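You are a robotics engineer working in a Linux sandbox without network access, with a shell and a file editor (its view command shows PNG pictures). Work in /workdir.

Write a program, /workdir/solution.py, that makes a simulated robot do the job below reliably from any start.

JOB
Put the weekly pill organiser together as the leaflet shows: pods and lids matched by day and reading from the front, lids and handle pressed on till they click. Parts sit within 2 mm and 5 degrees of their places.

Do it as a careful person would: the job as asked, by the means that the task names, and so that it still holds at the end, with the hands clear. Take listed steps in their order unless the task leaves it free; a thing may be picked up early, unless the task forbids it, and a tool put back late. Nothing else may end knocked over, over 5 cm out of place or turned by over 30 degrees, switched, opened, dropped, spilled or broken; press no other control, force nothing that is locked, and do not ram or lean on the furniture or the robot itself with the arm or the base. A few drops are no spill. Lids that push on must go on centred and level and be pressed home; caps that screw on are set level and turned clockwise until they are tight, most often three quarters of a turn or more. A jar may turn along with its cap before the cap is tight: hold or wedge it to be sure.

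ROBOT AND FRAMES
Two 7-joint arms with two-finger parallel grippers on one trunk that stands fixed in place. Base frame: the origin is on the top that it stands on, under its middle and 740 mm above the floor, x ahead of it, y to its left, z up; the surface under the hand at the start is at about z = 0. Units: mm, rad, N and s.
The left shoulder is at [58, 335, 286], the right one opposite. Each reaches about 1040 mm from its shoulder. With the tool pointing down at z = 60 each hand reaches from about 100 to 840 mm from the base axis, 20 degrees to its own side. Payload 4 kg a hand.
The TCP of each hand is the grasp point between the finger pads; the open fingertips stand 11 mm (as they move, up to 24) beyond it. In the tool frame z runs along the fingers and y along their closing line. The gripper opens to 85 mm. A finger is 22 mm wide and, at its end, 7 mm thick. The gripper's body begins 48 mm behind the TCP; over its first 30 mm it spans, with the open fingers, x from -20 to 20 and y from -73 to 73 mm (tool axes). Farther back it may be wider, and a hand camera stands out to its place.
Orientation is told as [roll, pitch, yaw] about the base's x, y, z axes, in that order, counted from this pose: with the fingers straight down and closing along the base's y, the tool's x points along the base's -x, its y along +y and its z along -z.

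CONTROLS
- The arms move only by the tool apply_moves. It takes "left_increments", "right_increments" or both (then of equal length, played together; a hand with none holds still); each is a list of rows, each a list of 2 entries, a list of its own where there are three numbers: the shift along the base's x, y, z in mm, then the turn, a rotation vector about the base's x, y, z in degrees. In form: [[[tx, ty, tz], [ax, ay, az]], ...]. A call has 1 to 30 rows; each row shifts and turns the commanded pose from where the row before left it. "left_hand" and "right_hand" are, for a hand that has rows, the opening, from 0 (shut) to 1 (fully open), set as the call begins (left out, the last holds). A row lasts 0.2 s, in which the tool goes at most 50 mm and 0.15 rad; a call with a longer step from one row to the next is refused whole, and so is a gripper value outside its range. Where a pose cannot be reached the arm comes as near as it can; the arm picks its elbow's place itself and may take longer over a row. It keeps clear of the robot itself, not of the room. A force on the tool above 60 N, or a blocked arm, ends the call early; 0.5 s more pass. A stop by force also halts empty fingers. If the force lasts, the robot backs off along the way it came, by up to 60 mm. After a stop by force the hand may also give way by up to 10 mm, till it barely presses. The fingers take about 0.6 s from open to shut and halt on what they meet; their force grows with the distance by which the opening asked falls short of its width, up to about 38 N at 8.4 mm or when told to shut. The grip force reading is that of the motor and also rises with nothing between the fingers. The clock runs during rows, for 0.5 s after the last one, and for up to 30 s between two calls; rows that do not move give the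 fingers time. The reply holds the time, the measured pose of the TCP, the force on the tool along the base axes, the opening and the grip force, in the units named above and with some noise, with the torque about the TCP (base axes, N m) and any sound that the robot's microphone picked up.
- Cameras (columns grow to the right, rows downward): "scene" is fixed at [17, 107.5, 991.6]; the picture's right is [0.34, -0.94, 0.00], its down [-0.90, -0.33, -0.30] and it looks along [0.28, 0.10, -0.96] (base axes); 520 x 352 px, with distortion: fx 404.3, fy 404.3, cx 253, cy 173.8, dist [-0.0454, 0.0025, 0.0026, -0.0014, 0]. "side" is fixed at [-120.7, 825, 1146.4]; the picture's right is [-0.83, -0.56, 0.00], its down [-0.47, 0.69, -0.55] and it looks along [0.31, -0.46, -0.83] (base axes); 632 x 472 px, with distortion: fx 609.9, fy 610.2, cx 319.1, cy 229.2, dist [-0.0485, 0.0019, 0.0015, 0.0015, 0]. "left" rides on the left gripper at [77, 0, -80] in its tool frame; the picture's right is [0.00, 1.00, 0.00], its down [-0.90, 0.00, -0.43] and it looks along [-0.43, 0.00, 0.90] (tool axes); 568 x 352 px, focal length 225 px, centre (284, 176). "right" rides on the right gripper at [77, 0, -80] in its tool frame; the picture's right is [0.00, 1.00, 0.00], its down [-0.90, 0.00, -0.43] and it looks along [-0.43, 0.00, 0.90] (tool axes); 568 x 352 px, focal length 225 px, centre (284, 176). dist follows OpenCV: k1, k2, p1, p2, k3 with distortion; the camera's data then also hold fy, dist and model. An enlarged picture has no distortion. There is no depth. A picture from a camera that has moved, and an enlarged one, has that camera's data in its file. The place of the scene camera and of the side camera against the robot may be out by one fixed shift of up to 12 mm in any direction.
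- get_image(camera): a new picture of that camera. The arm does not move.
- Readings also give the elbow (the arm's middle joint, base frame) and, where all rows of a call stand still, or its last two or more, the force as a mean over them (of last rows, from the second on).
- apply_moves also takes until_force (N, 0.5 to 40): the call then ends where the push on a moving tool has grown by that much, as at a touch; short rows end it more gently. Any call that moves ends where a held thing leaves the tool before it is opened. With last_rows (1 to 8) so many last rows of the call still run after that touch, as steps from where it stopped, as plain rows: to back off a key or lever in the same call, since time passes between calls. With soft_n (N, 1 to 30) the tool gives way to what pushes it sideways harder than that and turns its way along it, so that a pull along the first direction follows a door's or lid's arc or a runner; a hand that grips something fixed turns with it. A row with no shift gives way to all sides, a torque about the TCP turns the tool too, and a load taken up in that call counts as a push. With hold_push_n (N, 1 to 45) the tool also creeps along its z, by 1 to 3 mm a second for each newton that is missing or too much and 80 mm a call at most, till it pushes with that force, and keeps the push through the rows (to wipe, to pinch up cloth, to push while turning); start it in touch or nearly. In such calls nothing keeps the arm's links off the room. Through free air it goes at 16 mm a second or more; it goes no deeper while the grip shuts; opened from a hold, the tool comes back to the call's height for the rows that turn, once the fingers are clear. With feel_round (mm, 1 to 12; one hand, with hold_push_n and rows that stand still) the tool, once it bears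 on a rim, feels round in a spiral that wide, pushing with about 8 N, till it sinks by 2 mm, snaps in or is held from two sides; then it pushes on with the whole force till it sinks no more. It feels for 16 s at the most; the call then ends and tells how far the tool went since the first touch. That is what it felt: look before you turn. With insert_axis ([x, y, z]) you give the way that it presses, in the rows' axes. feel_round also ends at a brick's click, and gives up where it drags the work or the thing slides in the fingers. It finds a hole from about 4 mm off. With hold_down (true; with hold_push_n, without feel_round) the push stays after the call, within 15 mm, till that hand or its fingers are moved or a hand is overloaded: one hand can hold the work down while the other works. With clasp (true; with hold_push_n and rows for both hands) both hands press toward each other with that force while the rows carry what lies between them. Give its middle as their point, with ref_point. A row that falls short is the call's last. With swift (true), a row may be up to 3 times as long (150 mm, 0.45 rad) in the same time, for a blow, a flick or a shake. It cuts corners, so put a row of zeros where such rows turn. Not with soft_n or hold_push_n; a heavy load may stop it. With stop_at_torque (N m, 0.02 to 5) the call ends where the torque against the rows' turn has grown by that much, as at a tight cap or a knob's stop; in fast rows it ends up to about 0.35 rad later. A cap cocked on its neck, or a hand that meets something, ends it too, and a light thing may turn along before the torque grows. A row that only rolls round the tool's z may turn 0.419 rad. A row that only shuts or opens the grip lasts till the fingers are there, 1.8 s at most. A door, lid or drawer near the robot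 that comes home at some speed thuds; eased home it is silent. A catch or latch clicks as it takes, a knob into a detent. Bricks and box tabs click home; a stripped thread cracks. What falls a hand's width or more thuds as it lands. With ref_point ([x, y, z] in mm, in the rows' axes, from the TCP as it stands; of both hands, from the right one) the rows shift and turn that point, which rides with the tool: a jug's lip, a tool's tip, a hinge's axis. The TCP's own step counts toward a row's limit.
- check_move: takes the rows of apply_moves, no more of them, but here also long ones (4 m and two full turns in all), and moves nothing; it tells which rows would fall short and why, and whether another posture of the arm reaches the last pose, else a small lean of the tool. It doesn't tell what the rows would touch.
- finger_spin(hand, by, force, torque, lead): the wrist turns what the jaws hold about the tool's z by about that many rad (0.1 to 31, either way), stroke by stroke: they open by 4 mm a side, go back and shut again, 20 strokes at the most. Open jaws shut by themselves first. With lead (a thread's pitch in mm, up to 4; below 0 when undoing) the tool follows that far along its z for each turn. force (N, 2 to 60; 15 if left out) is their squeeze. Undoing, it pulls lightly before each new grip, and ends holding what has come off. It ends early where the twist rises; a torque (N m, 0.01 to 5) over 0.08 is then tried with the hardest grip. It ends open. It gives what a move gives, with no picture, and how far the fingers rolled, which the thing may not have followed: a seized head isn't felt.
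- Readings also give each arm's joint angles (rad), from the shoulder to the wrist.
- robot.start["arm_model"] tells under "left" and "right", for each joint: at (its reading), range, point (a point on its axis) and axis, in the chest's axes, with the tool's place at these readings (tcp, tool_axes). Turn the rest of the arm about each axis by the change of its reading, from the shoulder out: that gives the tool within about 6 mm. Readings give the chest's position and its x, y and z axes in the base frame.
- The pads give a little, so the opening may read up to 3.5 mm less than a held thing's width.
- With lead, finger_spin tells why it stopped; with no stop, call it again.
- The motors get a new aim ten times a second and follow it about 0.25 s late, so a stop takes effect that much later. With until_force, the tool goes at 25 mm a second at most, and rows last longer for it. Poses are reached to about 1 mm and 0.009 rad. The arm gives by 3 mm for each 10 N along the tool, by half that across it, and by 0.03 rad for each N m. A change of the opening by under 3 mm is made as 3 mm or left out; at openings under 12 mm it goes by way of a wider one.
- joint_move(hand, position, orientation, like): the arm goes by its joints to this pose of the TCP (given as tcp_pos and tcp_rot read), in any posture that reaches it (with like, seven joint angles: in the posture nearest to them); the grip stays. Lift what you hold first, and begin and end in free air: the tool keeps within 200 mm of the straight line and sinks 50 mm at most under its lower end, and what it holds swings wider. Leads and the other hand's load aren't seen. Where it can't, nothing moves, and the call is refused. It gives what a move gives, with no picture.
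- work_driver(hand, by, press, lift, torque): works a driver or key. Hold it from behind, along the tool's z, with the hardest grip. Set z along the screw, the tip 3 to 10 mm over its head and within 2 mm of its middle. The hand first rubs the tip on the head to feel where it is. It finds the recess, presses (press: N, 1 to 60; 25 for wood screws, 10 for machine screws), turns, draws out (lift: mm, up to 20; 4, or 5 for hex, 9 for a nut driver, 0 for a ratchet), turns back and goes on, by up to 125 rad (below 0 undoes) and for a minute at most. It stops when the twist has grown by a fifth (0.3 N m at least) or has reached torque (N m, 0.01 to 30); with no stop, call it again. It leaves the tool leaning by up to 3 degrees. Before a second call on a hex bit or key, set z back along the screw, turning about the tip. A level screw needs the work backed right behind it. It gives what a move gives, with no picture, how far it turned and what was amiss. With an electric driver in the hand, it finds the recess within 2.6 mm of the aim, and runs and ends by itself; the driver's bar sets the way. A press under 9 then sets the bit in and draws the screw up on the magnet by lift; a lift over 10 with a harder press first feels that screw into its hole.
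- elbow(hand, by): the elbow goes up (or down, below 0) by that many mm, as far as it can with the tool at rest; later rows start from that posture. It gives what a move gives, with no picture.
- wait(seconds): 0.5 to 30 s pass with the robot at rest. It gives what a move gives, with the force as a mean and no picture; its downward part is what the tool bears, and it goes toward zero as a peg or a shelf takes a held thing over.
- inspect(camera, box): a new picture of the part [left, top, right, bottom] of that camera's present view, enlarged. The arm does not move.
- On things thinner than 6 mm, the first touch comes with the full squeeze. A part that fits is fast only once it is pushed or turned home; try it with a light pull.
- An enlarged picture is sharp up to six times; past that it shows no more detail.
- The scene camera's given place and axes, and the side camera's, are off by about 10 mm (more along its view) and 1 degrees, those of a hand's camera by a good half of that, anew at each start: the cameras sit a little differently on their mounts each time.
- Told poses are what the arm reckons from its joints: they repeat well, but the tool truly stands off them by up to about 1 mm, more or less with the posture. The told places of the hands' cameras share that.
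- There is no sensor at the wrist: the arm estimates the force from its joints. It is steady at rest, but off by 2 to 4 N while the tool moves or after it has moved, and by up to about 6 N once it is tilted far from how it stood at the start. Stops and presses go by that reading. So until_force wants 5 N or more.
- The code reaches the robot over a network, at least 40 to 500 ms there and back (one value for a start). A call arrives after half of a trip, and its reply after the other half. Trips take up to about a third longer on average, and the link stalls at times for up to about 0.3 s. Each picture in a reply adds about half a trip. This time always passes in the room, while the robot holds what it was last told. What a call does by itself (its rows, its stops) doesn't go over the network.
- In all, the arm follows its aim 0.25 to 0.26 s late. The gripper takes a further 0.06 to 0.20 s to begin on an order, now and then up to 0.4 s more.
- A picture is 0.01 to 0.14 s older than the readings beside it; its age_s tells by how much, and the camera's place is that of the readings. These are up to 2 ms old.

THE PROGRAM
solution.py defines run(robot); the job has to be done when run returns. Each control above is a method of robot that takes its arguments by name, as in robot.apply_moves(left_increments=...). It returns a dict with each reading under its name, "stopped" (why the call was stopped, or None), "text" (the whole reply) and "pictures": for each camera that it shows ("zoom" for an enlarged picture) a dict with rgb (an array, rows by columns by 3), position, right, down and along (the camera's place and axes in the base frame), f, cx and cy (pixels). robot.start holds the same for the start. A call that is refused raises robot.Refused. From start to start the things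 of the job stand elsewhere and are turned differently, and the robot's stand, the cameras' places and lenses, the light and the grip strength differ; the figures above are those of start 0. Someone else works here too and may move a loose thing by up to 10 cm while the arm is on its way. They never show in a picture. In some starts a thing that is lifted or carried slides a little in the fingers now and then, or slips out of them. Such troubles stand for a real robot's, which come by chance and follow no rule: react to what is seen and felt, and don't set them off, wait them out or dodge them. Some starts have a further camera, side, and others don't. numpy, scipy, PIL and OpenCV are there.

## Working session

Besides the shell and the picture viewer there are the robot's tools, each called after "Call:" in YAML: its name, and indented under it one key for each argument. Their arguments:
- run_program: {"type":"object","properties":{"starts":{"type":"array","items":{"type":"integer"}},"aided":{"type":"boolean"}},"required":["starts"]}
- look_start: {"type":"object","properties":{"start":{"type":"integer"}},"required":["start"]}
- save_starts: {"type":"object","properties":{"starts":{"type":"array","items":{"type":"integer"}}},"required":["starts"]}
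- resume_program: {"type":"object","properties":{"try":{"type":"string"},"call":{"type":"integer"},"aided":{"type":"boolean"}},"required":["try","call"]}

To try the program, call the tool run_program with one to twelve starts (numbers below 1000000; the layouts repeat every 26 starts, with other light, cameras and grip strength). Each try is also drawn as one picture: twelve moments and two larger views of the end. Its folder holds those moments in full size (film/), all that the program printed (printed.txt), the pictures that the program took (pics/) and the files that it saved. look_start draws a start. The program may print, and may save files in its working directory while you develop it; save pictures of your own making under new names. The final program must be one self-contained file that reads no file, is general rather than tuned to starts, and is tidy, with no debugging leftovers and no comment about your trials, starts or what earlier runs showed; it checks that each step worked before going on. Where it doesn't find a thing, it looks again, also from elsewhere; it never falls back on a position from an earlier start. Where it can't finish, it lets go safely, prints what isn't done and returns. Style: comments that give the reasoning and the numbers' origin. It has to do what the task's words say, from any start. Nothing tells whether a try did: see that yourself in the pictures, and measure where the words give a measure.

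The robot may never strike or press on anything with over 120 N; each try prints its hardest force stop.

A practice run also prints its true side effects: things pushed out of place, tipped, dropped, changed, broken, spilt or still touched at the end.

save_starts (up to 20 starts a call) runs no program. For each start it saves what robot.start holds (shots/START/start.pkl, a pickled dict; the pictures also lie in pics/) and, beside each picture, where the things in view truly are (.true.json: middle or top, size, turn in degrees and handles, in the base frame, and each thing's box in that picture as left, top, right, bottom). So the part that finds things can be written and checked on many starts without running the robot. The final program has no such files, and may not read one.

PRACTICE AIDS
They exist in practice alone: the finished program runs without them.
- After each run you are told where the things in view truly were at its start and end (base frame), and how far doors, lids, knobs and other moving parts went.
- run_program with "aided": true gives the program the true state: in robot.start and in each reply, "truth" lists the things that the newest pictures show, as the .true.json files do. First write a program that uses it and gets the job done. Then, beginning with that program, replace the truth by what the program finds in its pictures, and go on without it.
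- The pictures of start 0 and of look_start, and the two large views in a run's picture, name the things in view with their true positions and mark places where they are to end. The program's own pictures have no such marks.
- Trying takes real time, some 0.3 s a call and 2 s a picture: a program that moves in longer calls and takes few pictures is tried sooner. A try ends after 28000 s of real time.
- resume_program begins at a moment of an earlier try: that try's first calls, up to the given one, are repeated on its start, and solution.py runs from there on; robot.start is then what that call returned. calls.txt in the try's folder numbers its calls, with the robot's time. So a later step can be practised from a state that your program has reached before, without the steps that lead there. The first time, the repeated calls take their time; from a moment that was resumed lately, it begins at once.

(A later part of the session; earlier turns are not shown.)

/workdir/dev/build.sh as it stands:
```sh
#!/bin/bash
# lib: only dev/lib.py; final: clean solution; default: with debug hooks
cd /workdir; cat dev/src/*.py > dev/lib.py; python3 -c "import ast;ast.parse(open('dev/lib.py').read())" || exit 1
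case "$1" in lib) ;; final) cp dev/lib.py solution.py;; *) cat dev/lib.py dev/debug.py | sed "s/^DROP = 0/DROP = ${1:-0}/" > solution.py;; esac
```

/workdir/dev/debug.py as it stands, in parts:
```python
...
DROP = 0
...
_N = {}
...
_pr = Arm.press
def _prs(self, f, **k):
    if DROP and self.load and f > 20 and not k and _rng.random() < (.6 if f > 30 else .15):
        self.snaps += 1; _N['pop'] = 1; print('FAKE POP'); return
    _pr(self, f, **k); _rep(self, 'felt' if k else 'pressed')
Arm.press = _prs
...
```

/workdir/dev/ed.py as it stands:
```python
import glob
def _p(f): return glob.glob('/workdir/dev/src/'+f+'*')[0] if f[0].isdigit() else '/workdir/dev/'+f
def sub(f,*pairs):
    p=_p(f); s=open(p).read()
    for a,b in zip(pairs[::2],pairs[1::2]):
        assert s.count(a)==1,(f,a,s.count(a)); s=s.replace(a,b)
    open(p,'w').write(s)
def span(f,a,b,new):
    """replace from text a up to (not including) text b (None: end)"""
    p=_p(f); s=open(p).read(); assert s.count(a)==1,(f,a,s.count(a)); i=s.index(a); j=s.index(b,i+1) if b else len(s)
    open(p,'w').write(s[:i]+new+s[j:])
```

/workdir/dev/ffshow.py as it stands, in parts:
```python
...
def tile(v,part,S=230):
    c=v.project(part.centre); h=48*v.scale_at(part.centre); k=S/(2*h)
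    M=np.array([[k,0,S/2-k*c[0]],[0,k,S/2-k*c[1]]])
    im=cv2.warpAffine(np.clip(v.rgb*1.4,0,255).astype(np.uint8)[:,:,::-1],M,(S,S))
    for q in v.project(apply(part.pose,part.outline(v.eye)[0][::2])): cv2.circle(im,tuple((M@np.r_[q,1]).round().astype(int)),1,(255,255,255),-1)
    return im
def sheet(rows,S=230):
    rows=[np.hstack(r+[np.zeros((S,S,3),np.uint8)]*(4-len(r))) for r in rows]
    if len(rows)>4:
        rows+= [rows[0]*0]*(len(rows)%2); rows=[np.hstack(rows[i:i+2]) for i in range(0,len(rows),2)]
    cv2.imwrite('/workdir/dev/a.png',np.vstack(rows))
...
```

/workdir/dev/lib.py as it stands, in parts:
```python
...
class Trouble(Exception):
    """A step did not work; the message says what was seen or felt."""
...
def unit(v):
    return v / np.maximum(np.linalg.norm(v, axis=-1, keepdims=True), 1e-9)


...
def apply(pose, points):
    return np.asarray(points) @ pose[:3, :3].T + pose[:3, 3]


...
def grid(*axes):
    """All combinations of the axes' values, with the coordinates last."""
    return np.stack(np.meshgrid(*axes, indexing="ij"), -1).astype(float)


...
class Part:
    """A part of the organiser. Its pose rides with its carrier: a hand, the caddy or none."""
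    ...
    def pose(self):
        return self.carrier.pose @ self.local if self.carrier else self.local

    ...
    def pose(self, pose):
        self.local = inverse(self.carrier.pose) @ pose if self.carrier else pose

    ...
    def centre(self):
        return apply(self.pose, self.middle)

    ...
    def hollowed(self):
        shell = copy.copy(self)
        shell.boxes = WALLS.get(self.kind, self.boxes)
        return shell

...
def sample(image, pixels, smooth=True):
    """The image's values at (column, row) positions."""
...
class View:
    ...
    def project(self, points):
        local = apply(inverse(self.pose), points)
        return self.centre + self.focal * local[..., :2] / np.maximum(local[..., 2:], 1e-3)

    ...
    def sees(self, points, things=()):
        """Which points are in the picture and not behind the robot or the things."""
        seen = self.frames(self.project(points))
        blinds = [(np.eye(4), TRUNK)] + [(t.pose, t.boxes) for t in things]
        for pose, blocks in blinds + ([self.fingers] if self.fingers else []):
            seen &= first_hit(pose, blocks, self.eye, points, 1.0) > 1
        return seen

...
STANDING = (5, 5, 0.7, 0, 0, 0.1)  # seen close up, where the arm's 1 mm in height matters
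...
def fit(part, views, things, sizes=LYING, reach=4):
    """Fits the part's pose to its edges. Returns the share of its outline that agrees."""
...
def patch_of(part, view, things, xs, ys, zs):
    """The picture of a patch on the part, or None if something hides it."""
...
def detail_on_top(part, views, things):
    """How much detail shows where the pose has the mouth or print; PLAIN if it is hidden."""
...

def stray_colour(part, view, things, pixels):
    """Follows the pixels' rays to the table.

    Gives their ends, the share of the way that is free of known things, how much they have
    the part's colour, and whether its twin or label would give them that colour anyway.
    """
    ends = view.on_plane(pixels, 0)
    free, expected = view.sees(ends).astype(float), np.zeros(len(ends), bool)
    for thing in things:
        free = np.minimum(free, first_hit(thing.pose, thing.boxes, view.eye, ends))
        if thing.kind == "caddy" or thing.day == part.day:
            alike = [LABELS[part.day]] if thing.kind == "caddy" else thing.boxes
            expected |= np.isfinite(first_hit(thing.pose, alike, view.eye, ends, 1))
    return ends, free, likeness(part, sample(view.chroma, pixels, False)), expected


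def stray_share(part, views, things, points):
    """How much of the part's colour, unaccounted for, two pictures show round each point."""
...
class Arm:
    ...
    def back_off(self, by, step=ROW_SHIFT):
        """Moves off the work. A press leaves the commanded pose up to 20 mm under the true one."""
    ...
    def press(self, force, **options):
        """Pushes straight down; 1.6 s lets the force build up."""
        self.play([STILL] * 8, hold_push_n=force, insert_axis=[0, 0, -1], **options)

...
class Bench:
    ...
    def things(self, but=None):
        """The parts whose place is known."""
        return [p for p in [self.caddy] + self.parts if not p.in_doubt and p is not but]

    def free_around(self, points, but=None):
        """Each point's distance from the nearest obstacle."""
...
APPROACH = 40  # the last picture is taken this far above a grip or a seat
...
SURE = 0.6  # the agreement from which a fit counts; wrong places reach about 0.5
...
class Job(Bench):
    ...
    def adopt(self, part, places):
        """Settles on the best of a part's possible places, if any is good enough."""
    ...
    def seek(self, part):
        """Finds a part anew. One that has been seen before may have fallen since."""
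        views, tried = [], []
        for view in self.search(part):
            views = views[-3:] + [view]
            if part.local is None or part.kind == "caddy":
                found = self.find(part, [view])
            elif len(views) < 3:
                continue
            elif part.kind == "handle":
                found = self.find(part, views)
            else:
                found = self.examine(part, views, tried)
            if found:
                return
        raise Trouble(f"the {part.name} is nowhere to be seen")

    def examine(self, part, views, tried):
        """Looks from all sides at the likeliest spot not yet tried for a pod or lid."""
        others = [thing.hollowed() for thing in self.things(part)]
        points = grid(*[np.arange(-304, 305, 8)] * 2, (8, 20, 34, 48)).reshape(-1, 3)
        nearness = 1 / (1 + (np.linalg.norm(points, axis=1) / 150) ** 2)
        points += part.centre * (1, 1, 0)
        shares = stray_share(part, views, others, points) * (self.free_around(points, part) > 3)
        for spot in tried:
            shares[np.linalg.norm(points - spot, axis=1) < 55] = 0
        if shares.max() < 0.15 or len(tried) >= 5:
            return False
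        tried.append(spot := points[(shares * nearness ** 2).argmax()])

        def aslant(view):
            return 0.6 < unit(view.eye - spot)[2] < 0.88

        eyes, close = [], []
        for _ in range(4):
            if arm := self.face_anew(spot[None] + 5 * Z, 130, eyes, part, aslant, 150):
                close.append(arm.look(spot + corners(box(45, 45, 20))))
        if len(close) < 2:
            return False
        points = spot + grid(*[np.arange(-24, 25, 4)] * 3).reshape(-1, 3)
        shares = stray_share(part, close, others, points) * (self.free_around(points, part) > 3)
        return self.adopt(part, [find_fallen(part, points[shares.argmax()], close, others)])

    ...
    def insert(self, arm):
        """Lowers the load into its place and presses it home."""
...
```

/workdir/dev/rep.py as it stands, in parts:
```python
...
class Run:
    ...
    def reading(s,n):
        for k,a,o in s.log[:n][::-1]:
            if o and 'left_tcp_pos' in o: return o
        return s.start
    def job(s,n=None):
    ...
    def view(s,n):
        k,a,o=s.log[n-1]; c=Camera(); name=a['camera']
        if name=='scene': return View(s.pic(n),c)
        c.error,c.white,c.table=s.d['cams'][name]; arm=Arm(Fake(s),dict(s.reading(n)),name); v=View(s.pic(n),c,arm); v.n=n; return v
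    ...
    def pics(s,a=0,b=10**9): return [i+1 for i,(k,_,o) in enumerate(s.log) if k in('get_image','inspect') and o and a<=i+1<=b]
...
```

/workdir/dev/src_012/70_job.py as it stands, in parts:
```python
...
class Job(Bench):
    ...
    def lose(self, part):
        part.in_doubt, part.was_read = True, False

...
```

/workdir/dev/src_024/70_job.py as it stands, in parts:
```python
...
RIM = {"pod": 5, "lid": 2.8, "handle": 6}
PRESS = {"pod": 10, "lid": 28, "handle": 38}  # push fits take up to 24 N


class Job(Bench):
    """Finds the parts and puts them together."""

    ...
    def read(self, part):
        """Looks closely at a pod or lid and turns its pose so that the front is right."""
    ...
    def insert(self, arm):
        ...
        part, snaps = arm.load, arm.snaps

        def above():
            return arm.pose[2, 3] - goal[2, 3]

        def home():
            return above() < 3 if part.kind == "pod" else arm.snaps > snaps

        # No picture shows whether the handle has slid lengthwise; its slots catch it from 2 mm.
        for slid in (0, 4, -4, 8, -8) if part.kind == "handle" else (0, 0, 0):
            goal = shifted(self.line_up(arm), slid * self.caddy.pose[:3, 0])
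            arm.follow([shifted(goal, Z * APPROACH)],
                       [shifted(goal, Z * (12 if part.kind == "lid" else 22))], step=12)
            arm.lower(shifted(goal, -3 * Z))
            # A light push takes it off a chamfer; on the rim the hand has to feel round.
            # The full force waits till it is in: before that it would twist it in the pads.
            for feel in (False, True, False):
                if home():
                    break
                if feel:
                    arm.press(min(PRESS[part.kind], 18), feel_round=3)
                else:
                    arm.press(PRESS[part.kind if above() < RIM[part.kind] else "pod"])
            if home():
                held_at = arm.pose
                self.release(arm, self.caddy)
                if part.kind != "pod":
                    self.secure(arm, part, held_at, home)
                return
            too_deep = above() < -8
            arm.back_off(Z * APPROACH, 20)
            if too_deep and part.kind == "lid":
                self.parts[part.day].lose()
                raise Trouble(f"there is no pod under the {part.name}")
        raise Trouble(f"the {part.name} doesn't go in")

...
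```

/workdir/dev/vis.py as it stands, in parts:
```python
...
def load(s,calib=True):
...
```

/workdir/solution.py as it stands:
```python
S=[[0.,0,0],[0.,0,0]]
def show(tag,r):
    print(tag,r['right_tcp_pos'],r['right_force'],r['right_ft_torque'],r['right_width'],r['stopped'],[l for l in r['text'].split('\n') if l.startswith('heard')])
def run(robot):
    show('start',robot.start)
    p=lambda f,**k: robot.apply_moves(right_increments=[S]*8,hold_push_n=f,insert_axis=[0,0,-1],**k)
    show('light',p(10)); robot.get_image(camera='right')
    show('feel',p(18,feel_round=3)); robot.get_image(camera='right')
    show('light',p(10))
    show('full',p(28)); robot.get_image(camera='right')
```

```bash
cd /workdir/dev; cat > /tmp/e.py <<'E'
from ed import *
sub('70','''        # No picture shows whether the handle has slid lengthwise; its slots catch it from 2 mm.
        for slid in (0, 4, -4, 8, -8) if part.kind == "handle" else (0, 0, 0):
''','''        def push(rim):
            """The full force waits till it is in: before that it would twist it in the pads."""
            if not home():
                arm.press(PRESS[part.kind if above() < rim else "pod"])

        for slid in ATTEMPTS[part.kind]:
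''','''PRESS = {"pod": 10, "lid": 28, "handle": 38}  # push fits take up to 24 N
''','''PRESS = {"pod": 10, "lid": 28, "handle": 38}  # push fits take up to 24 N
# The shift along the caddy for each attempt in one grip. No picture shows whether the
# handle has slid lengthwise in the fingers; its slots catch it from 2 mm.
ATTEMPTS = {"pod": (0, 0, 0), "lid": (0,), "handle": (0, 4, -4, 8, -8)}
''','''            too_deep = above() < -8
            arm.back_off(Z * APPROACH, 20)
            if too_deep and part.kind == "lid":
                self.parts[part.day].lose()
                raise Trouble(f"there is no pod under the {part.name}")
''','''            arm.back_off(Z * APPROACH, 20)
        if part.kind == "lid":  # drawn back, it may have lifted its pod, which is checked again
            self.parts[part.day].done = False
''')
span('70','''            # The full force waits till it is in: before''','''            if home():
                held_at''','''            push(RIM[part.kind])
            if not home():
                arm.press(min(PRESS[part.kind], 18), feel_round=3)
            push(RIM[part.kind] + 2)  # it may be in after all: a slide of 2 mm goes unseen
''')
sub('debug.py','''    _pr(self, f, **k); _rep''','''    if DROP == 1e-9 and self.load and self.load.kind == 'lid' and not k and not _N.get(('weak', self.load.name), 0) >= 2:
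        _N['weak', self.load.name] = _N.get(('weak', self.load.name), 0) + 1; f = 10
    elif DROP == 1e-9 and k: f = 10
    _pr(self, f, **k); _rep''','''    if DROP and self.load and f > 20''','''    if DROP > .01 and self.load and f > 20''')
E
PYTHONPATH=. python3 /tmp/e.py; diff src_024/70_job.py src/70_job.py; awk 'length>100' src/*.py; ./build.sh 1e-9
python3 - <<'E'
import glob,re
n=m=0
for f in glob.glob('/workdir/runs/01[67]*/printed.txt'):
    t=re.findall(r'touch (\w+) lid',open(f).read()); n+=len(set(t)); m+=len(t)-len(set(t))
print('lids',n,'repeat attempts',m)
E
```

```text
11a12,14
> # The shift along the caddy for each attempt in one grip. No picture shows whether the
> # handle has slid lengthwise in the fingers; its slots catch it from 2 mm.
> ATTEMPTS = {"pod": (0, 0, 0), "lid": (0,), "handle": (0, 4, -4, 8, -8)}
347,348c350,355
<         # No picture shows whether the handle has slid lengthwise; its slots catch it from 2 mm.
<         for slid in (0, 4, -4, 8, -8) if part.kind == "handle" else (0, 0, 0):
---
>         def push(rim):
>             """The full force waits till it is in: before that it would twist it in the pads."""
>             if not home():
>                 arm.press(PRESS[part.kind if above() < rim else "pod"])
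> 
>         for slid in ATTEMPTS[part.kind]:
354,361c361,364
<             # The full force waits till it is in: before that it would twist it in the pads.
<             for feel in (False, True, False):
<                 if home():
<                     break
<                 if feel:
<                     arm.press(min(PRESS[part.kind], 18), feel_round=3)
<                 else:
<                     arm.press(PRESS[part.kind if above() < RIM[part.kind] else "pod"])
---
>             push(RIM[part.kind])
>             if not home():
>                 arm.press(min(PRESS[part.kind], 18), feel_round=3)
>             push(RIM[part.kind] + 2)  # it may be in after all: a slide of 2 mm goes unseen
368d370
<             too_deep = above() < -8
370,372c372,373
<             if too_deep and part.kind == "lid":
<                 self.parts[part.day].lose()
<                 raise Trouble(f"there is no pod under the {part.name}")
---
>         if part.kind == "lid":  # drawn back, it may have lifted its pod, which is checked again
>             self.parts[part.day].done = False
lids 157 repeat attempts 1
```

Call:
run_program:
  starts: [124,110,122]
  aided: true

```text
start 124: the program ran to its end; ended at 2309 s after 1282 calls; force stops 0; side effects: none; picture: runs/027_start124/film.png
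truly, at the start (base frame, mm): pill caddy middle [171.0, 159.0, 9.0], turned 175.0 degrees; red day pod middle [166.0, 314.0, 14.0], turned -96.0 degrees; orange day pod middle [505.0, 391.0, 14.0], turned -131.0 degrees; yellow day pod middle [143.0, 254.0, 14.0], turned -116.0 degrees; green day pod middle [267.0, 409.0, 14.0], turned -115.0 degrees; blue day pod middle [352.0, 372.0, 14.0], turned -100.0 degrees; purple day pod middle [281.0, 304.0, 14.0], turned -109.0 degrees; pink day pod middle [460.0, 262.0, 14.0], turned -121.0 degrees; red pod lid middle [333.0, -200.0, 7.0], turned -120.0 degrees; orange pod lid middle [478.0, 6.0, 7.0], turned -104.0 degrees; yellow pod lid middle [119.0, -6.0, 7.0], turned -76.0 degrees; green pod lid middle [206.0, 13.0, 7.0], turned -76.0 degrees; blue pod lid middle [490.0, -163.0, 7.0], turned -69.0 degrees; purple pod lid middle [302.0, -39.0, 7.0], turned -101.0 degrees; pink pod lid middle [144.0, -163.0, 7.0], turned -75.0 degrees; caddy handle middle [418.0, 72.0, 32.0], turned -87.0 degrees
truly, at the end (base frame, mm): pill caddy middle [177.0, 159.0, 9.0], turned 177.0 degrees; red day pod middle [285.0, 148.0, 19.0], turned 177.0 degrees; orange day pod middle [249.0, 150.0, 19.0], turned 177.0 degrees; yellow day pod middle [213.0, 151.0, 19.0], turned 177.0 degrees; green day pod middle [177.0, 153.0, 19.0], turned 177.0 degrees; blue day pod middle [141.0, 155.0, 19.0], turned 177.0 degrees; purple day pod middle [105.0, 157.0, 19.0], turned 177.0 degrees; pink day pod middle [69.0, 159.0, 19.0], turned 177.0 degrees; red pod lid middle [285.0, 148.0, 35.0], turned 177.0 degrees; orange pod lid middle [249.0, 150.0, 35.0], turned 177.0 degrees; yellow pod lid middle [213.0, 151.0, 35.0], turned 177.0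 degrees; green pod lid middle [177.0, 153.0, 35.0], turned 177.0 degrees; blue pod lid middle [141.0, 155.0, 35.0], turned 177.0 degrees; purple pod lid middle [105.0, 157.0, 35.0], turned 177.0 degrees; pink pod lid middle [69.0, 159.0, 35.0], turned 177.0 degrees; caddy handle middle [177.0, 153.0, 37.0], turned 177.0 degrees

start 110: the program ran to its end; ended at 1836 s after 1183 calls; force stops 0; side effects: none; picture: runs/027_start110/film.png
truly, at the start (base frame, mm): pill caddy middle [154.0, 117.0, 9.0], turned 90.0 degrees; red day pod middle [138.0, 411.0, 14.0], turned -88.0 degrees; orange day pod middle [530.0, 467.0, 14.0], turned -63.0 degrees; yellow day pod middle [255.0, 370.0, 14.0], turned -77.0 degrees; green day pod middle [278.0, 498.0, 14.0], turned -68.0 degrees; blue day pod middle [352.0, 512.0, 14.0], turned -61.0 degrees; purple day pod middle [307.0, 278.0, 14.0], turned -120.0 degrees; pink day pod middle [392.0, 439.0, 14.0], turned 7.0 degrees; red pod lid middle [325.0, -95.0, 7.0], turned 96.0 degrees; orange pod lid middle [341.0, 121.0, 7.0], turned -80.0 degrees; yellow pod lid middle [357.0, 49.0, 7.0], turned -79.0 degrees; green pod lid middle [240.0, 8.0, 7.0], turned -109.0 degrees; blue pod lid middle [451.0, -12.0, 7.0], turned -68.0 degrees; purple pod lid middle [472.0, -83.0, 7.0], turned -59.0 degrees; pink pod lid middle [172.0, -101.0, 7.0], turned -117.0 degrees; caddy handle middle [447.0, 187.0, 32.0], turned -102.0 degrees
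truly, at the end (base frame, mm): pill caddy middle [184.0, 130.0, 9.0], turned 91.0 degrees; red day pod middle [179.0, 21.0, 19.0], turned 91.0 degrees; orange day pod middle [179.0, 58.0, 19.0], turned 91.0 degrees; yellow day pod middle [179.0, 94.0, 19.0], turned 91.0 degrees; green day pod middle [178.0, 130.0, 19.0], turned 91.0 degrees; blue day pod middle [178.0, 166.0, 19.0], turned 91.0 degrees; purple day pod middle [177.0, 202.0, 19.0], turned 91.0 degrees; pink day pod middle [177.0, 238.0, 19.0], turned 91.0 degrees; red pod lid middle [179.0, 21.0, 35.0], turned 91.0 degrees; orange pod lid middle [179.0, 58.0, 35.0], turned 91.0 degrees; yellow pod lid middle [179.0, 94.0, 35.0], turned 91.0 degrees; green pod lid middle [178.0, 130.0, 35.0], turned 91.0 degrees; blue pod lid middle [178.0, 166.0, 35.0], turned 91.0 degrees; purple pod lid middle [177.0, 202.0, 35.0], turned 91.0 degrees; pink pod lid middle [177.0, 238.0, 35.0], turned 91.0 degrees; caddy handle middle [178.0, 130.0, 37.0], turned -89.0 degrees

start 122: the program ran to its end; ended at 1413 s after 1009 calls; force stops 0; side effects: none; picture: runs/027_start122/film.png
truly, at the start (base frame, mm): pill caddy middle [233.0, -31.0, 9.0], turned -7.0 degrees; red day pod middle [152.0, 310.0, 14.0], turned -109.0 degrees; orange day pod middle [484.0, 314.0, 14.0], turned 65.0 degrees; yellow day pod middle [167.0, 116.0, 14.0], turned -84.0 degrees; green day pod middle [254.0, 330.0, 14.0], turned -68.0 degrees; blue day pod middle [363.0, 357.0, 14.0], turned -89.0 degrees; purple day pod middle [276.0, 230.0, 14.0], turned -15.0 degrees; pink day pod middle [376.0, 238.0, 14.0], turned -92.0 degrees; red pod lid middle [325.0, -211.0, 7.0], turned -85.0 degrees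; orange pod lid middle [403.0, -155.0, 7.0], turned -105.0 degrees; yellow pod lid middle [196.0, -132.0, 7.0], turned -111.0 degrees; green pod lid middle [323.0, -124.0, 7.0], turned -74.0 degrees; blue pod lid middle [518.0, -217.0, 7.0], turned 138.0 degrees; purple pod lid middle [381.0, -279.0, 7.0], turned -101.0 degrees; pink pod lid middle [260.0, -272.0, 7.0], turned -66.0 degrees; caddy handle middle [440.0, 73.0, 32.0], turned -85.0 degrees
truly, at the end (base frame, mm): pill caddy middle [240.0, -31.0, 9.0], turned -10.0 degrees; red day pod middle [135.0, -7.0, 19.0], turned -10.0 degrees; orange day pod middle [170.0, -13.0, 19.0], turned -10.0 degrees; yellow day pod middle [206.0, -19.0, 19.0], turned -10.0 degrees; green day pod middle [241.0, -25.0, 19.0], turned -10.0 degrees; blue day pod middle [276.0, -31.0, 19.0], turned -10.0 degrees; purple day pod middle [312.0, -38.0, 19.0], turned -10.0 degrees; pink day pod middle [348.0, -44.0, 19.0], turned -10.0 degrees; red pod lid middle [135.0, -7.0, 35.0], turned -10.0 degrees; orange pod lid middle [170.0, -13.0, 35.0], turned -10.0 degrees; yellow pod lid middle [206.0, -19.0, 35.0], turned -10.0 degrees; green pod lid middle [241.0, -25.0, 35.0], turned -10.0 degrees; blue pod lid middle [276.0, -31.0, 35.0], turned -10.0 degrees; purple pod lid middle [312.0, -38.0, 35.0], turned -10.0 degrees; pink pod lid middle [348.0, -44.0, 35.0], turned -10.0 degrees; caddy handle middle [241.0, -25.0, 37.0], turned -10.0 degrees
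```

```bash
cd /workdir/dev; ./build.sh final; cp -r src src_028; for d in ../runs/027*; do echo == $d; grep -E "^(\w+ \w+|handle): |fallen|  !" $d/printed.txt | cut -c1-130; done
```

```text
== ../runs/027_start110
MON lid: the MON lid doesn't go in
TUE lid: the TUE lid doesn't go in
TUE pod: the TUE pod doesn't sit right
   fallen 536 TUE pod 1.03 [182.  55.  25.] up [0.   0.26 0.97] [([184.0, 56.0, 25.0], 14)]
WED lid: the WED lid doesn't go in
THU lid: the THU lid doesn't go in
THU pod: the THU pod doesn't sit right
   fallen 768 THU pod 1.06 [183. 127.  25.] up [-0.21 -0.    0.98] [([184.0, 128.0, 25.0], 11)]
FRI lid: the FRI lid doesn't go in
FRI pod: the FRI pod doesn't sit right
   fallen 899 FRI pod 1.02 [178. 158.  31.] up [ 0. -0.  1.] [([180.0, 160.0, 31.0], 0)]
SAT lid: the SAT lid doesn't go in
SUN lid: the SUN lid doesn't go in
SUN lid: the SUN lid doesn't go in
== ../runs/027_start122
  ! 347 stopped in row 3 (left hand): the held thing left the tool; the commanded pose is now the measured one
MON lid: the MON lid slipped out of the fingers
   fallen 368 MON lid 0.03 [112.  44.  21.] up [0.06 0.07 1.  ] [([127.0, -11.0, 36.0], 0)]
   fallen 383 MON lid 0.36 [120.  25.  26.] up [ 0.94 -0.1   0.32] [([127.0, -11.0, 36.0], 0)]
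MON lid: the MON lid is nowhere to be seen
   fallen 464 MON lid 0.99 [127. -11.  36.] up [0.02 0.   1.  ] [([127.0, -11.0, 36.0], 0)]
TUE lid: the TUE lid doesn't go in
TUE pod: the TUE pod doesn't sit right
   fallen 589 TUE pod 1.02 [165. -15.  31.] up [-0.37 -0.22  0.9 ] [([164.0, -16.0, 30.0], 25)]
WED lid: the WED lid doesn't go in
THU lid: the THU lid doesn't go in
FRI lid: the FRI lid doesn't go in
SAT lid: the SAT lid doesn't go in
SUN lid: the SUN lid doesn't go in
== ../runs/027_start124
MON lid: the MON lid doesn't go in
  ! 425 stopped in row 3 (right hand): the held thing left the tool; the commanded pose is now the measured one
TUE lid: the TUE lid slipped out of the fingers
   fallen 447 TUE lid 1.01 [478.   6.   7.] up [-0.  0.  1.] [([477.0, 7.0, 7.0], 0)]
  ! 501 stopped in row 3 (right hand): the held thing left the tool; the commanded pose is now the measured one
TUE lid: the TUE lid slipped out of the fingers
   fallen 523 TUE lid 1.06 [344.  47.   7.] up [-0.  0.  1.] [([342.0, 47.0, 7.0], 0)]
TUE lid: the TUE lid doesn't go in
  ! 551 stopped in row 4 (right hand): the held thing left the tool; the commanded pose is now the measured one
   fallen 573 TUE lid 1.01 [230. 215.   6.] up [0. 0. 1.] [([229.0, 215.0, 7.0], 0)]
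WED lid: the WED lid doesn't go in
THU lid: the THU lid doesn't go in
FRI lid: the FRI lid doesn't go in
  ! 834 stopped in row 5 (right hand): the held thing left the tool; the commanded pose is now the measured one
SAT lid: the SAT lid slipped out of the fingers
   fallen 855 SAT lid -0.09 [106. 104.  17.] up [-0.09 -0.02  1.  ] [([102.0, 159.0, 36.0], 0)]
   fallen 878 SAT lid 0.1 [110. 113.  43.] up [ 0.32 -0.84  0.44] [([102.0, 159.0, 36.0], 0)]
   fallen 911 SAT lid 0.1 [102. 207.  46.] up [ 0.97 -0.06  0.23] [([102.0, 159.0, 36.0], 0)]
   fallen 935 SAT lid 0.24 [101. 198.  45.] up [-0.64  0.21 -0.74] [([102.0, 159.0, 36.0], 0)]
SAT lid: the SAT lid is nowhere to be seen
   fallen 977 SAT lid 0.97 [102. 159.  35.] up [-0.02  0.01  1.  ] [([102.0, 159.0, 36.0], 0)]
SAT lid: the SAT lid doesn't go in
  ! 1031 stopped in row 6 (right hand): the held thing left the tool; the commanded pose is now the measured one
   fallen 1053 SAT lid 1.04 [145.  95.   6.] up [-0.  0.  1.] [([144.0, 95.0, 7.0], 0)]
SAT pod: the SAT pod doesn't sit right
   fallen 1082 SAT pod 1.0 [104. 157.  25.] up [0.44 0.   0.9 ] [([103.0, 157.0, 24.0], 25)]
SUN lid: the SUN lid doesn't go in
```

```bash
cd /workdir/dev; cat > /tmp/b.py <<'E'
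import sys; sys.path.insert(0,'/workdir/dev')
from ffshow import *
rows=[]
for name,n,idx,tr in (('027_start122',347,7,(127,-11,36)),('027_start124',834,12,(102,159,36))):
    r=Run(name); j=r.job(n); p=j.parts[idx]; print(name,'last fit',p.centre,r.reading(n)['left_tcp_pos'],r.reading(n)['right_tcp_pos']); p.in_doubt=True
    print([(i,r.log[i-1][0][:3]) for i in r.pics(n,n+145)])
    V=[r.view(i) for i in r.pics(n,n+145)[:3]]; O=[t.hollowed() for t in j.things(p)]
    pts=grid(*[np.arange(-304,305,8)]*2,(8,20,34,48)).reshape(-1,3); near=1/(1+(np.linalg.norm(pts,axis=1)/150)**2); pts+=np.array(tr)*(1,1,0)
    raw=stray_share(p,V,O,pts); fr=j.free_around(pts,p); s=raw*(fr>3); k=(s*near**2).argmax()
    at=np.linalg.norm((pts-tr)[:,:2],axis=1)<1
    print('best',pts[k],s[k],'at truth',raw[at],fr[at])
    p.pose=j.caddy.pose@p.seat; rows.append([tile(v,p) for v in V])
sheet(rows)
E
python3 /tmp/b.py
```

```text
027_start122 last fit [108.67  -6.13  74.26] [126.5, -14.5, 94.3] [350.3, -435.6, 329.5]
[(350, 'get'), (353, 'get'), (356, 'get'), (359, 'ins'), (362, 'ins'), (365, 'ins'), (368, 'ins'), (371, 'get'), (374, 'ins'), (377, 'ins'), (380, 'ins'), (383, 'ins'), (387, 'get'), (390, 'get'), (393, 'get'), (396, 'get'), (399, 'get'), (402, 'get'), (405, 'get'), (408, 'get'), (411, 'get'), (417, 'get'), (420, 'get'), (423, 'get'), (426, 'get'), (429, 'get'), (432, 'get'), (435, 'get'), (438, 'get'), (441, 'get'), (442, 'get'), (445, 'get'), (448, 'get'), (452, 'get'), (455, 'ins'), (458, 'ins'), (461, 'ins'), (464, 'ins'), (486, 'get')]
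best [167. -19.  48.] 0.5407194066216764 at truth [0.21 0.22 0.23 0.26] [ -8.29 -12.71   1.29  15.29]
027_start124 last fit [ 82.66 160.1   74.87] [114.0, 635.2, 330.5] [103.0, 159.3, 83.4]
[(837, 'get'), (840, 'get'), (843, 'get'), (846, 'ins'), (849, 'ins'), (852, 'ins'), (855, 'ins'), (858, 'get'), (862, 'get'), (865, 'get'), (868, 'ins'), (871, 'ins'), (875, 'ins'), (878, 'ins'), (881, 'get'), (884, 'get'), (887, 'get'), (890, 'get'), (893, 'get'), (896, 'get'), (899, 'get'), (902, 'ins'), (905, 'ins'), (908, 'ins'), (911, 'ins'), (916, 'get'), (919, 'get'), (922, 'get'), (925, 'ins'), (928, 'ins'), (932, 'ins'), (935, 'ins'), (938, 'get'), (941, 'get'), (944, 'get'), (947, 'get'), (950, 'get'), (953, 'get'), (954, 'get'), (959, 'get'), (962, 'get'), (965, 'get'), (968, 'ins'), (971, 'ins'), (974, 'ins'), (977, 'ins')]
best [ 94. 151.  48.] 0.328478451133694 at truth [0.18 0.2  0.22 0.27] [ -7.73 -13.27   0.73  14.73]
```

View /workdir/dev/a.png

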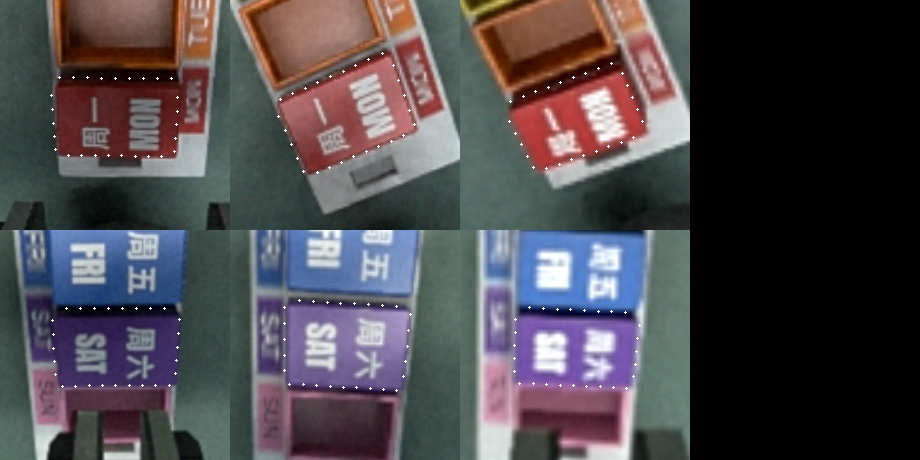

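```bash
cd /workdir/dev; cat > /tmp/b.py <<'E'
import sys,os; sys.path.insert(0,'/workdir/dev')
from ffshow import *
def one(name):
    r=Run(name); out=[]; P=r.pics()
    for a,b,c in zip(P,P[1:],P[2:]):
        if a<130 or any(r.log[i-1][0]!='get_image' for i in (a,b,c)) or out and a-out[-1][2]<40: continue
        j=r.job(a); V=[r.view(i) for i in (a,b,c)]
        if np.linalg.norm((V[1].eye-j.caddy.centre)[:2])>260: continue
        tr={t['name']:t for i in (a,b,c) for t in r.log[i-1][2].get('truth') or []}
        for d,col in enumerate('red orange yellow green blue purple pink'.split()):
            pod,p=j.parts[d],j.parts[7+d]
            if gap(pod.pose,j.caddy.pose@pod.seat)[0]>4: continue
            q=Part('lid',d); q.pose=j.caddy.pose@p.seat; t=tr.get(col+' pod lid')
            off=np.linalg.norm(q.centre-t['centre']) if t else 999
            s=fit(q,V,j.things(p),STANDING,3)
            out.append((round(off),round(float(s),2),a,name,d))
    return out
from multiprocessing import Pool
N=[d.split('/')[-1] for g in ('019','020','027') for d in sorted(glob.glob('/workdir/runs/'+g+'*'))]
with Pool(2) as p: R=sum(p.map(one,N,1),[])
on=[x[1] for x in R if x[0]<4]; off=[x[1] for x in R if x[0]>=4]
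print(len(on),np.percentile(on,[0,5,25,50,100]),len(off),np.percentile(off,[50,90,99,100]))
print(sorted((x for x in R if x[0]>=4),key=lambda x:-x[1])[:6]); print([x for x in R if x[2] in (350,837) and '027' in x[3]])
E
time python3 /tmp/b.py
```

```text
137 [0.   0.   0.67 0.79 0.92] 216 [0.65 0.81 0.89 0.93]
[(320, 0.93, 749, '027_start110', 4), (403, 0.92, 749, '027_start110', 5), (259, 0.89, 393, '027_start122', 5), (122, 0.88, 749, '027_start110', 3), (129, 0.88, 881, '027_start110', 4), (137, 0.88, 350, '027_start122', 3)]
[(2, 0.8, 350, '027_start122', 0), (280, 0.8, 350, '027_start122', 1), (116, 0.62, 350, '027_start122', 2), (137, 0.88, 350, '027_start122', 3), (313, 0.85, 350, '027_start122', 4), (259, 0.81, 350, '027_start122', 5), (250, 0.78, 350, '027_start122', 6), (1, 0.73, 837, '027_start124', 0), (1, 0.63, 837, '027_start124', 1), (1, 0.73, 837, '027_start124', 2), (1, 0.73, 837, '027_start124', 3), (1, 0.83, 837, '027_start124', 4), (2, 0.83, 837, '027_start124', 5), (335, 0.19, 837, '027_start124', 6)]
real	0m12.357s
user	0m22.204s
sys	0m0.687s
```

```bash
cd /workdir/dev; cat > /tmp/b.py <<'E'
import sys,os; sys.path.insert(0,'/workdir/dev')
from ffshow import *
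def strokes(part,views,things):
    pts=apply(part.pose,grid(np.arange(-11,11,.5),np.arange(-20,20,.5),[13])[:,:,0]); o=[]
    for v in views:
        if v.sees(pts[::4,::4].reshape(-1,3),things).mean()>.9:
            w=sample(v.rgb,v.project(pts)).mean(-1); w=cv2.GaussianBlur(w,(0,0),1)
            o.append(np.abs(w-ndimage.median_filter(w,17)).mean()/(w.mean()+10))
    return round(float(np.median(o)),3) if o else None
def one(name):
    r=Run(name); out=[]; P=r.pics(); last=0
    for a,b,c in zip(P,P[1:],P[2:]):
        kinds={r.log[i-1][0] for i in (a,b,c)}
        if a<130 or len(kinds)>1 or a-last<9: continue
        j=r.job(a); V=[r.view(i) for i in (a,b,c)]; last=a
        if np.linalg.norm((V[1].eye-j.caddy.centre)[:2])>300: continue
        tr={t['name']:t for i in (a,b,c) for t in r.log[i-1][2].get('truth') or []}
        for d,col in enumerate('red orange yellow green blue purple pink'.split()):
            pod,p=j.parts[d],j.parts[7+d]
            if gap(pod.pose,j.caddy.pose@pod.seat)[0]>4: continue
            q=Part('lid',d); q.pose=j.caddy.pose@p.seat; t=tr.get(col+' pod lid')
            off=np.linalg.norm(q.centre-t['centre']) if t else 999
            if off>=4 and any(np.linalg.norm(q.centre-x['centre'])<48 and x['centre'][2]>36.5 for x in tr.values() if 'centre' in x) or 4<=off<50: continue
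            T=[x for x in j.things(p) if x.centre[2]<45]
            s=fit(q,V,T,STANDING,3); k=strokes(q,V,T)
            if k is not None: out.append((off<4,min(kinds),round(float(s),2),round(float(detail_on_top(q,V,T)),3),k,a,name,d))
    return out
from multiprocessing import Pool
N=[d.split('/')[-1] for g in ('019','020','027') for d in sorted(glob.glob('/workdir/runs/'+g+'*'))]
with Pool(2) as p: R=sum(p.map(one,N,1),[])
np.set_printoptions(precision=3)
for kind in ('get_image','inspect'):
  for on in (True,False):
    A=np.array([x[2:5] for x in R if x[:2]==(on,kind)]); print(kind,on,len(A),*np.percentile(A,[0,5,50,95,100],axis=0).T)
print(sorted((x for x in R if not x[0]),key=lambda x:-x[4])[:4]); print(sorted((x for x in R if x[0]),key=lambda x:x[4])[:4])
E
time python3 /tmp/b.py
```

```text
get_image True 148 [0.    0.617 0.81  0.887 0.91 ] [0.047 0.067 0.106 0.131 0.141] [0.03  0.045 0.073 0.103 0.143]
get_image False 225 [0.    0.33  0.69  0.858 0.93 ] [0.026 0.04  0.068 0.12  0.167] [0.015 0.026 0.053 0.123 0.262]
inspect True 68 [0.   0.   0.74 0.87 0.9 ] [0.047 0.055 0.127 0.148 0.156] [0.042 0.049 0.101 0.142 0.161]
inspect False 79 [0.    0.299 0.53  0.7   0.78 ] [0.037 0.057 0.087 0.118 0.135] [0.026 0.035 0.08  0.182 0.243]
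[(np.False_, 'get_image', 0.64, 0.164, 0.262, 671, '019_start55', 5), (np.False_, 'inspect', 0.61, 0.093, 0.243, 528, '020_start53', 3), (np.False_, 'get_image', 0.26, 0.167, 0.237, 536, '020_start58', 3), (np.False_, 'inspect', 0.59, 0.07, 0.198, 394, '019_start54', 1)]
[(np.True_, 'get_image', 0.57, 0.05, 0.03, 705, '020_start56', 1), (np.True_, 'get_image', 0.65, 0.052, 0.031, 705, '020_start56', 0), (np.True_, 'get_image', 0.79, 0.047, 0.037, 881, '027_start124', 2), (np.True_, 'inspect', 0.36, 0.047, 0.042, 928, '019_start54', 6)]
real	0m46.456s
user	1m21.528s
sys	0m0.975s
```

```bash
cd /workdir/dev; python3 - <<'E'
s=open('/tmp/b.py').read()
i=s.index('def strokes'); j=s.index('def one')
s=s[:i]+'''def strokes(part,views,things):
    tops=[patch_of(part,v,things,np.arange(-11,11,.5),np.arange(-19,19,.5),[13]) for v in views]
    P=[(cv2.GaussianBlur(t,(0,0),2)-cv2.GaussianBlur(t,(0,0),6)).ravel() for t in tops if t is not None]
    if len(P)<2: return None
    return round(float(np.median([unit(a)@unit(b) for a,b in itertools.combinations(P,2)])),2)
'''+s[j:]
s=s.replace("if k is not None:","if k is not None and s>.5:")
open('/tmp/b.py','w').write(s)
E
time python3 /tmp/b.py
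```

```text
get_image True 105 [0.6   0.702 0.83  0.898 0.91 ] [0.047 0.068 0.107 0.13  0.141] [0.28  0.742 0.95  0.99  1.   ]
get_image False 122 [0.52  0.55  0.715 0.879 0.93 ] [0.026 0.038 0.065 0.114 0.14 ] [-0.59  -0.46  -0.045  0.639  0.98 ]
inspect True 19 [0.56  0.587 0.83  0.89  0.89 ] [0.103 0.108 0.132 0.147 0.156] [0.45  0.531 0.93  0.961 0.97 ]
inspect False 30 [0.51  0.51  0.57  0.695 0.71 ] [0.037 0.058 0.084 0.117 0.121] [-0.22  -0.161 -0.03   0.619  0.73 ]
[(np.False_, 'get_image', 0.62, 0.119, 0.98, 570, '027_start122', 1), (np.False_, 'get_image', 0.93, 0.067, 0.92, 749, '027_start110', 4), (np.False_, 'get_image', 0.88, 0.042, 0.88, 749, '027_start110', 3), (np.False_, 'get_image', 0.66, 0.066, 0.83, 1034, '027_start124', 5)]
[(np.True_, 'get_image', 0.65, 0.077, 0.28, 973, '020_start56', 4), (np.True_, 'inspect', 0.59, 0.132, 0.45, 782, '020_start58', 2), (np.True_, 'get_image', 0.7, 0.101, 0.52, 773, '020_start58', 2), (np.True_, 'inspect', 0.56, 0.122, 0.54, 782, '020_start58', 3)]
real	0m29.419s
user	0m53.050s
sys	0m0.820s
```

```bash
cd /workdir/dev; cat > /tmp/e.py <<'E'
from ed import *
sub('30','''def stray_colour(part, view, things, pixels):''','''def find_on_pod(lid, seat, views, things):
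    """A lid that has dropped straight onto its pod, as (agreement, pose).

    The bare pod has the same colour and outline, but its inside shifts with the view:
    two pictures of print correlate by about 0.9, two of that inside by about 0.
    """
    probe = Part(lid.kind, lid.day)
    probe.pose = seat
    agreement = fit(probe, views, things, STANDING, 3)
    tops = [patch_of(probe, view, things, np.arange(-11, 11, 0.5), np.arange(-19, 19, 0.5), [13])
            for view in views]
    details = [unit((cv2.GaussianBlur(top, (0, 0), 2) - cv2.GaussianBlur(top, (0, 0), 6)).ravel())
               for top in tops if top is not None]
    alike = sum(a @ b > 0.7 for a, b in itertools.combinations(details, 2))
    return agreement * (alike >= 3), probe.pose


def stray_colour(part, view, things, pixels):''')
sub('70','''                found = self.examine(part, views, tried)
''','''                found = self.lies_on_pod(part, views) or self.examine(part, views, tried)
''','''    def examine(self, part, views, tried):''','''    def lies_on_pod(self, part, views):
        """Tries the seat for a lid that was lost just over it."""
        seat = self.caddy.pose @ part.seat
        return (part.kind == "lid" and np.linalg.norm((part.pose - seat)[:2, 3]) < 50
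                and self.adopt(part, [find_on_pod(part, seat, views, self.things(part))]))

    def examine(self, part, views, tried):''')
E
PYTHONPATH=. python3 /tmp/e.py; ./build.sh lib; awk 'length>100' src/*.py; python3 - <<'E'
s=open('/tmp/b.py').read()
i=s.index("            s=fit(q"); j=s.index("    return out")
s=s[:i]+"            out.append((bool(off<4),min(kinds),float(find_on_pod(q,q.pose,V,T)[0]),a,name,d))\n"+s[j:]
s=s[:s.index('np.set_print')]+'''
print(Counter((x[0],x[1],x[2]>SURE) for x in R)); print([x for x in R if not x[0] and x[2]>SURE]); print([x for x in R if x[0] and x[3] in (350,837)])'''
open('/tmp/c.py','w').write(s)
E
python3 /tmp/c.py
```

```text
Counter({(False, 'get_image', False): 253, (False, 'inspect', False): 202, (True, 'inspect', False): 194, (True, 'get_image', False): 142, (True, 'get_image', True): 39, (False, 'get_image', True): 4, (True, 'inspect', True): 3})
[(False, 'get_image', 0.8807309990044776, 749, '027_start110', 3), (False, 'get_image', 0.9324558611273348, 749, '027_start110', 4), (False, 'get_image', 0.6193972211788432, 570, '027_start122', 1), (False, 'get_image', 0.6602819190137383, 1034, '027_start124', 5)]
[(True, 'get_image', 0.7955065520557907, 350, '027_start122', 0), (True, 'get_image', 0.0, 837, '027_start124', 0), (True, 'get_image', 0.0, 837, '027_start124', 1), (True, 'get_image', 0.0, 837, '027_start124', 2), (True, 'get_image', 0.0, 837, '027_start124', 3), (True, 'get_image', 0.8342898738627875, 837, '027_start124', 4), (True, 'get_image', 0.8325838256611876, 837, '027_start124', 5)]
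```

```bash
cd /workdir/dev; cat > /tmp/b2.py <<'E'
import sys; sys.path.insert(0,'/workdir/dev')
from ffshow import *
rows=[]
for name,n,d in (('027_start110',749,3),('027_start110',749,4),('027_start122',570,1),('027_start124',1034,5),('027_start122',350,0),('027_start124',837,5)):
    r=Run(name); j=r.job(n); p=j.parts[7+d]; V=[r.view(i) for i in r.pics(n)[:3]]; print(name,n,[v.eye.round().tolist() for v in V])
    p.pose=j.caddy.pose@p.seat; rows.append([tile(v,p) for v in V])
sheet(rows[:4])
E
python3 /tmp/b2.py
```

```text
027_start110 749 [[210.0, 139.0, 236.0], [210.0, 139.0, 236.0], [209.0, 142.0, 286.0]]
027_start110 749 [[210.0, 139.0, 236.0], [210.0, 139.0, 236.0], [209.0, 142.0, 286.0]]
027_start122 570 [[174.0, 13.0, 237.0], [174.0, 13.0, 237.0], [177.0, 15.0, 287.0]]
027_start124 1034 [[197.0, 135.0, 190.0], [157.0, 108.0, 271.0], [270.0, 172.0, 331.0]]
027_start122 350 [[200.0, -25.0, 210.0], [147.0, -27.0, 276.0], [260.0, -93.0, 336.0]]
027_start124 837 [[176.0, 159.0, 195.0], [126.0, 162.0, 271.0], [256.0, 162.0, 331.0]]
```

View /workdir/dev/a.png

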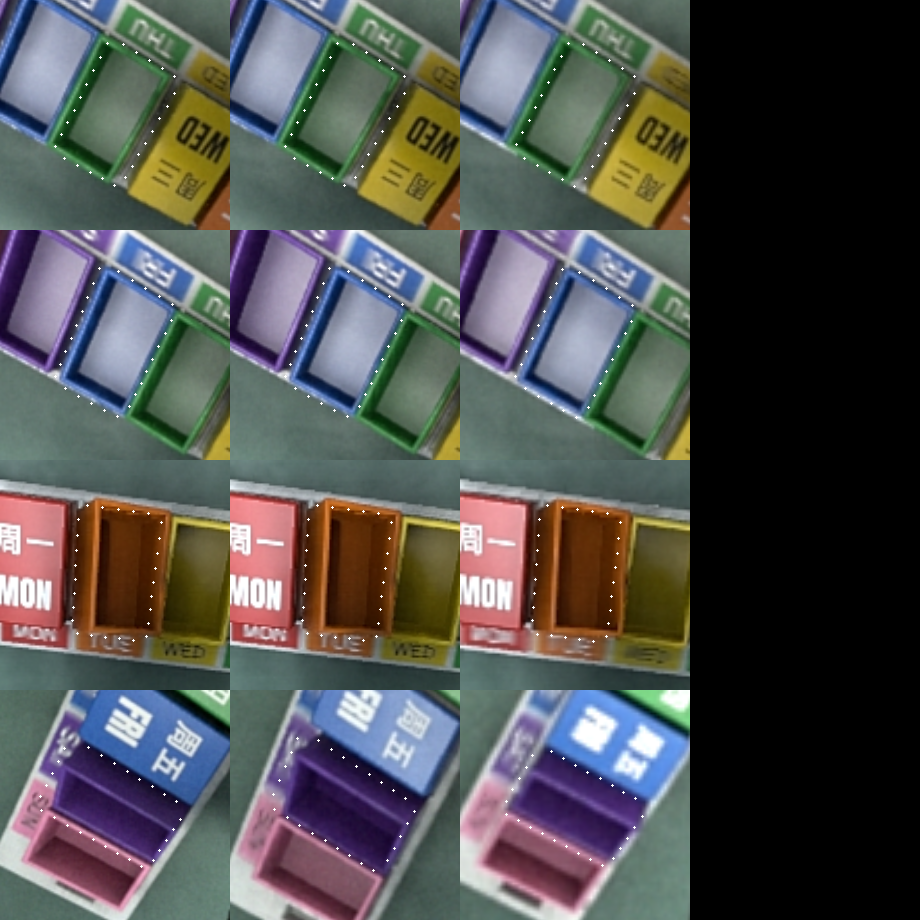

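```bash
cd /workdir/dev; ./build.sh final; awk 'length>100' src/*.py; wc -l ../solution.py; ls; ls ../runs | tail -5; python3 -c "import ast;ast.parse(open('/workdir/solution.py').read())"; python3 -m pyflakes ../solution.py 2>&1 | head
```

```text
2164 ../solution.py
a.png
b.png
brief.sh
build.sh
cadtrack.py
cal.pkl
caltest.py
close.pkl
col.py
debug.py
ed.py
explib.py
fails.py
ff2.py
ffall.py
ffshow.py
fftest.py
gaugestat.py
geo1.py
held.py
hstat.py
layouts.png
lib.py
m0.png
m1.png
m2.png
mont.py
plot.py
readstat.py
rep.py
retrack.py
show.py
src
src_012
src_015
src_016
src_017
src_021
src_023
src_024
src_028
t1.py
t10.py
t11.py
t2.py
t3.py
t4.py
t5.py
t6.py
t7.py
t8.py
t9.py
tile.py
truth.py
vis.py
why.py
025_start162
026_start124
027_start110
027_start122
027_start124
python3.13: No module named pyflakes
```

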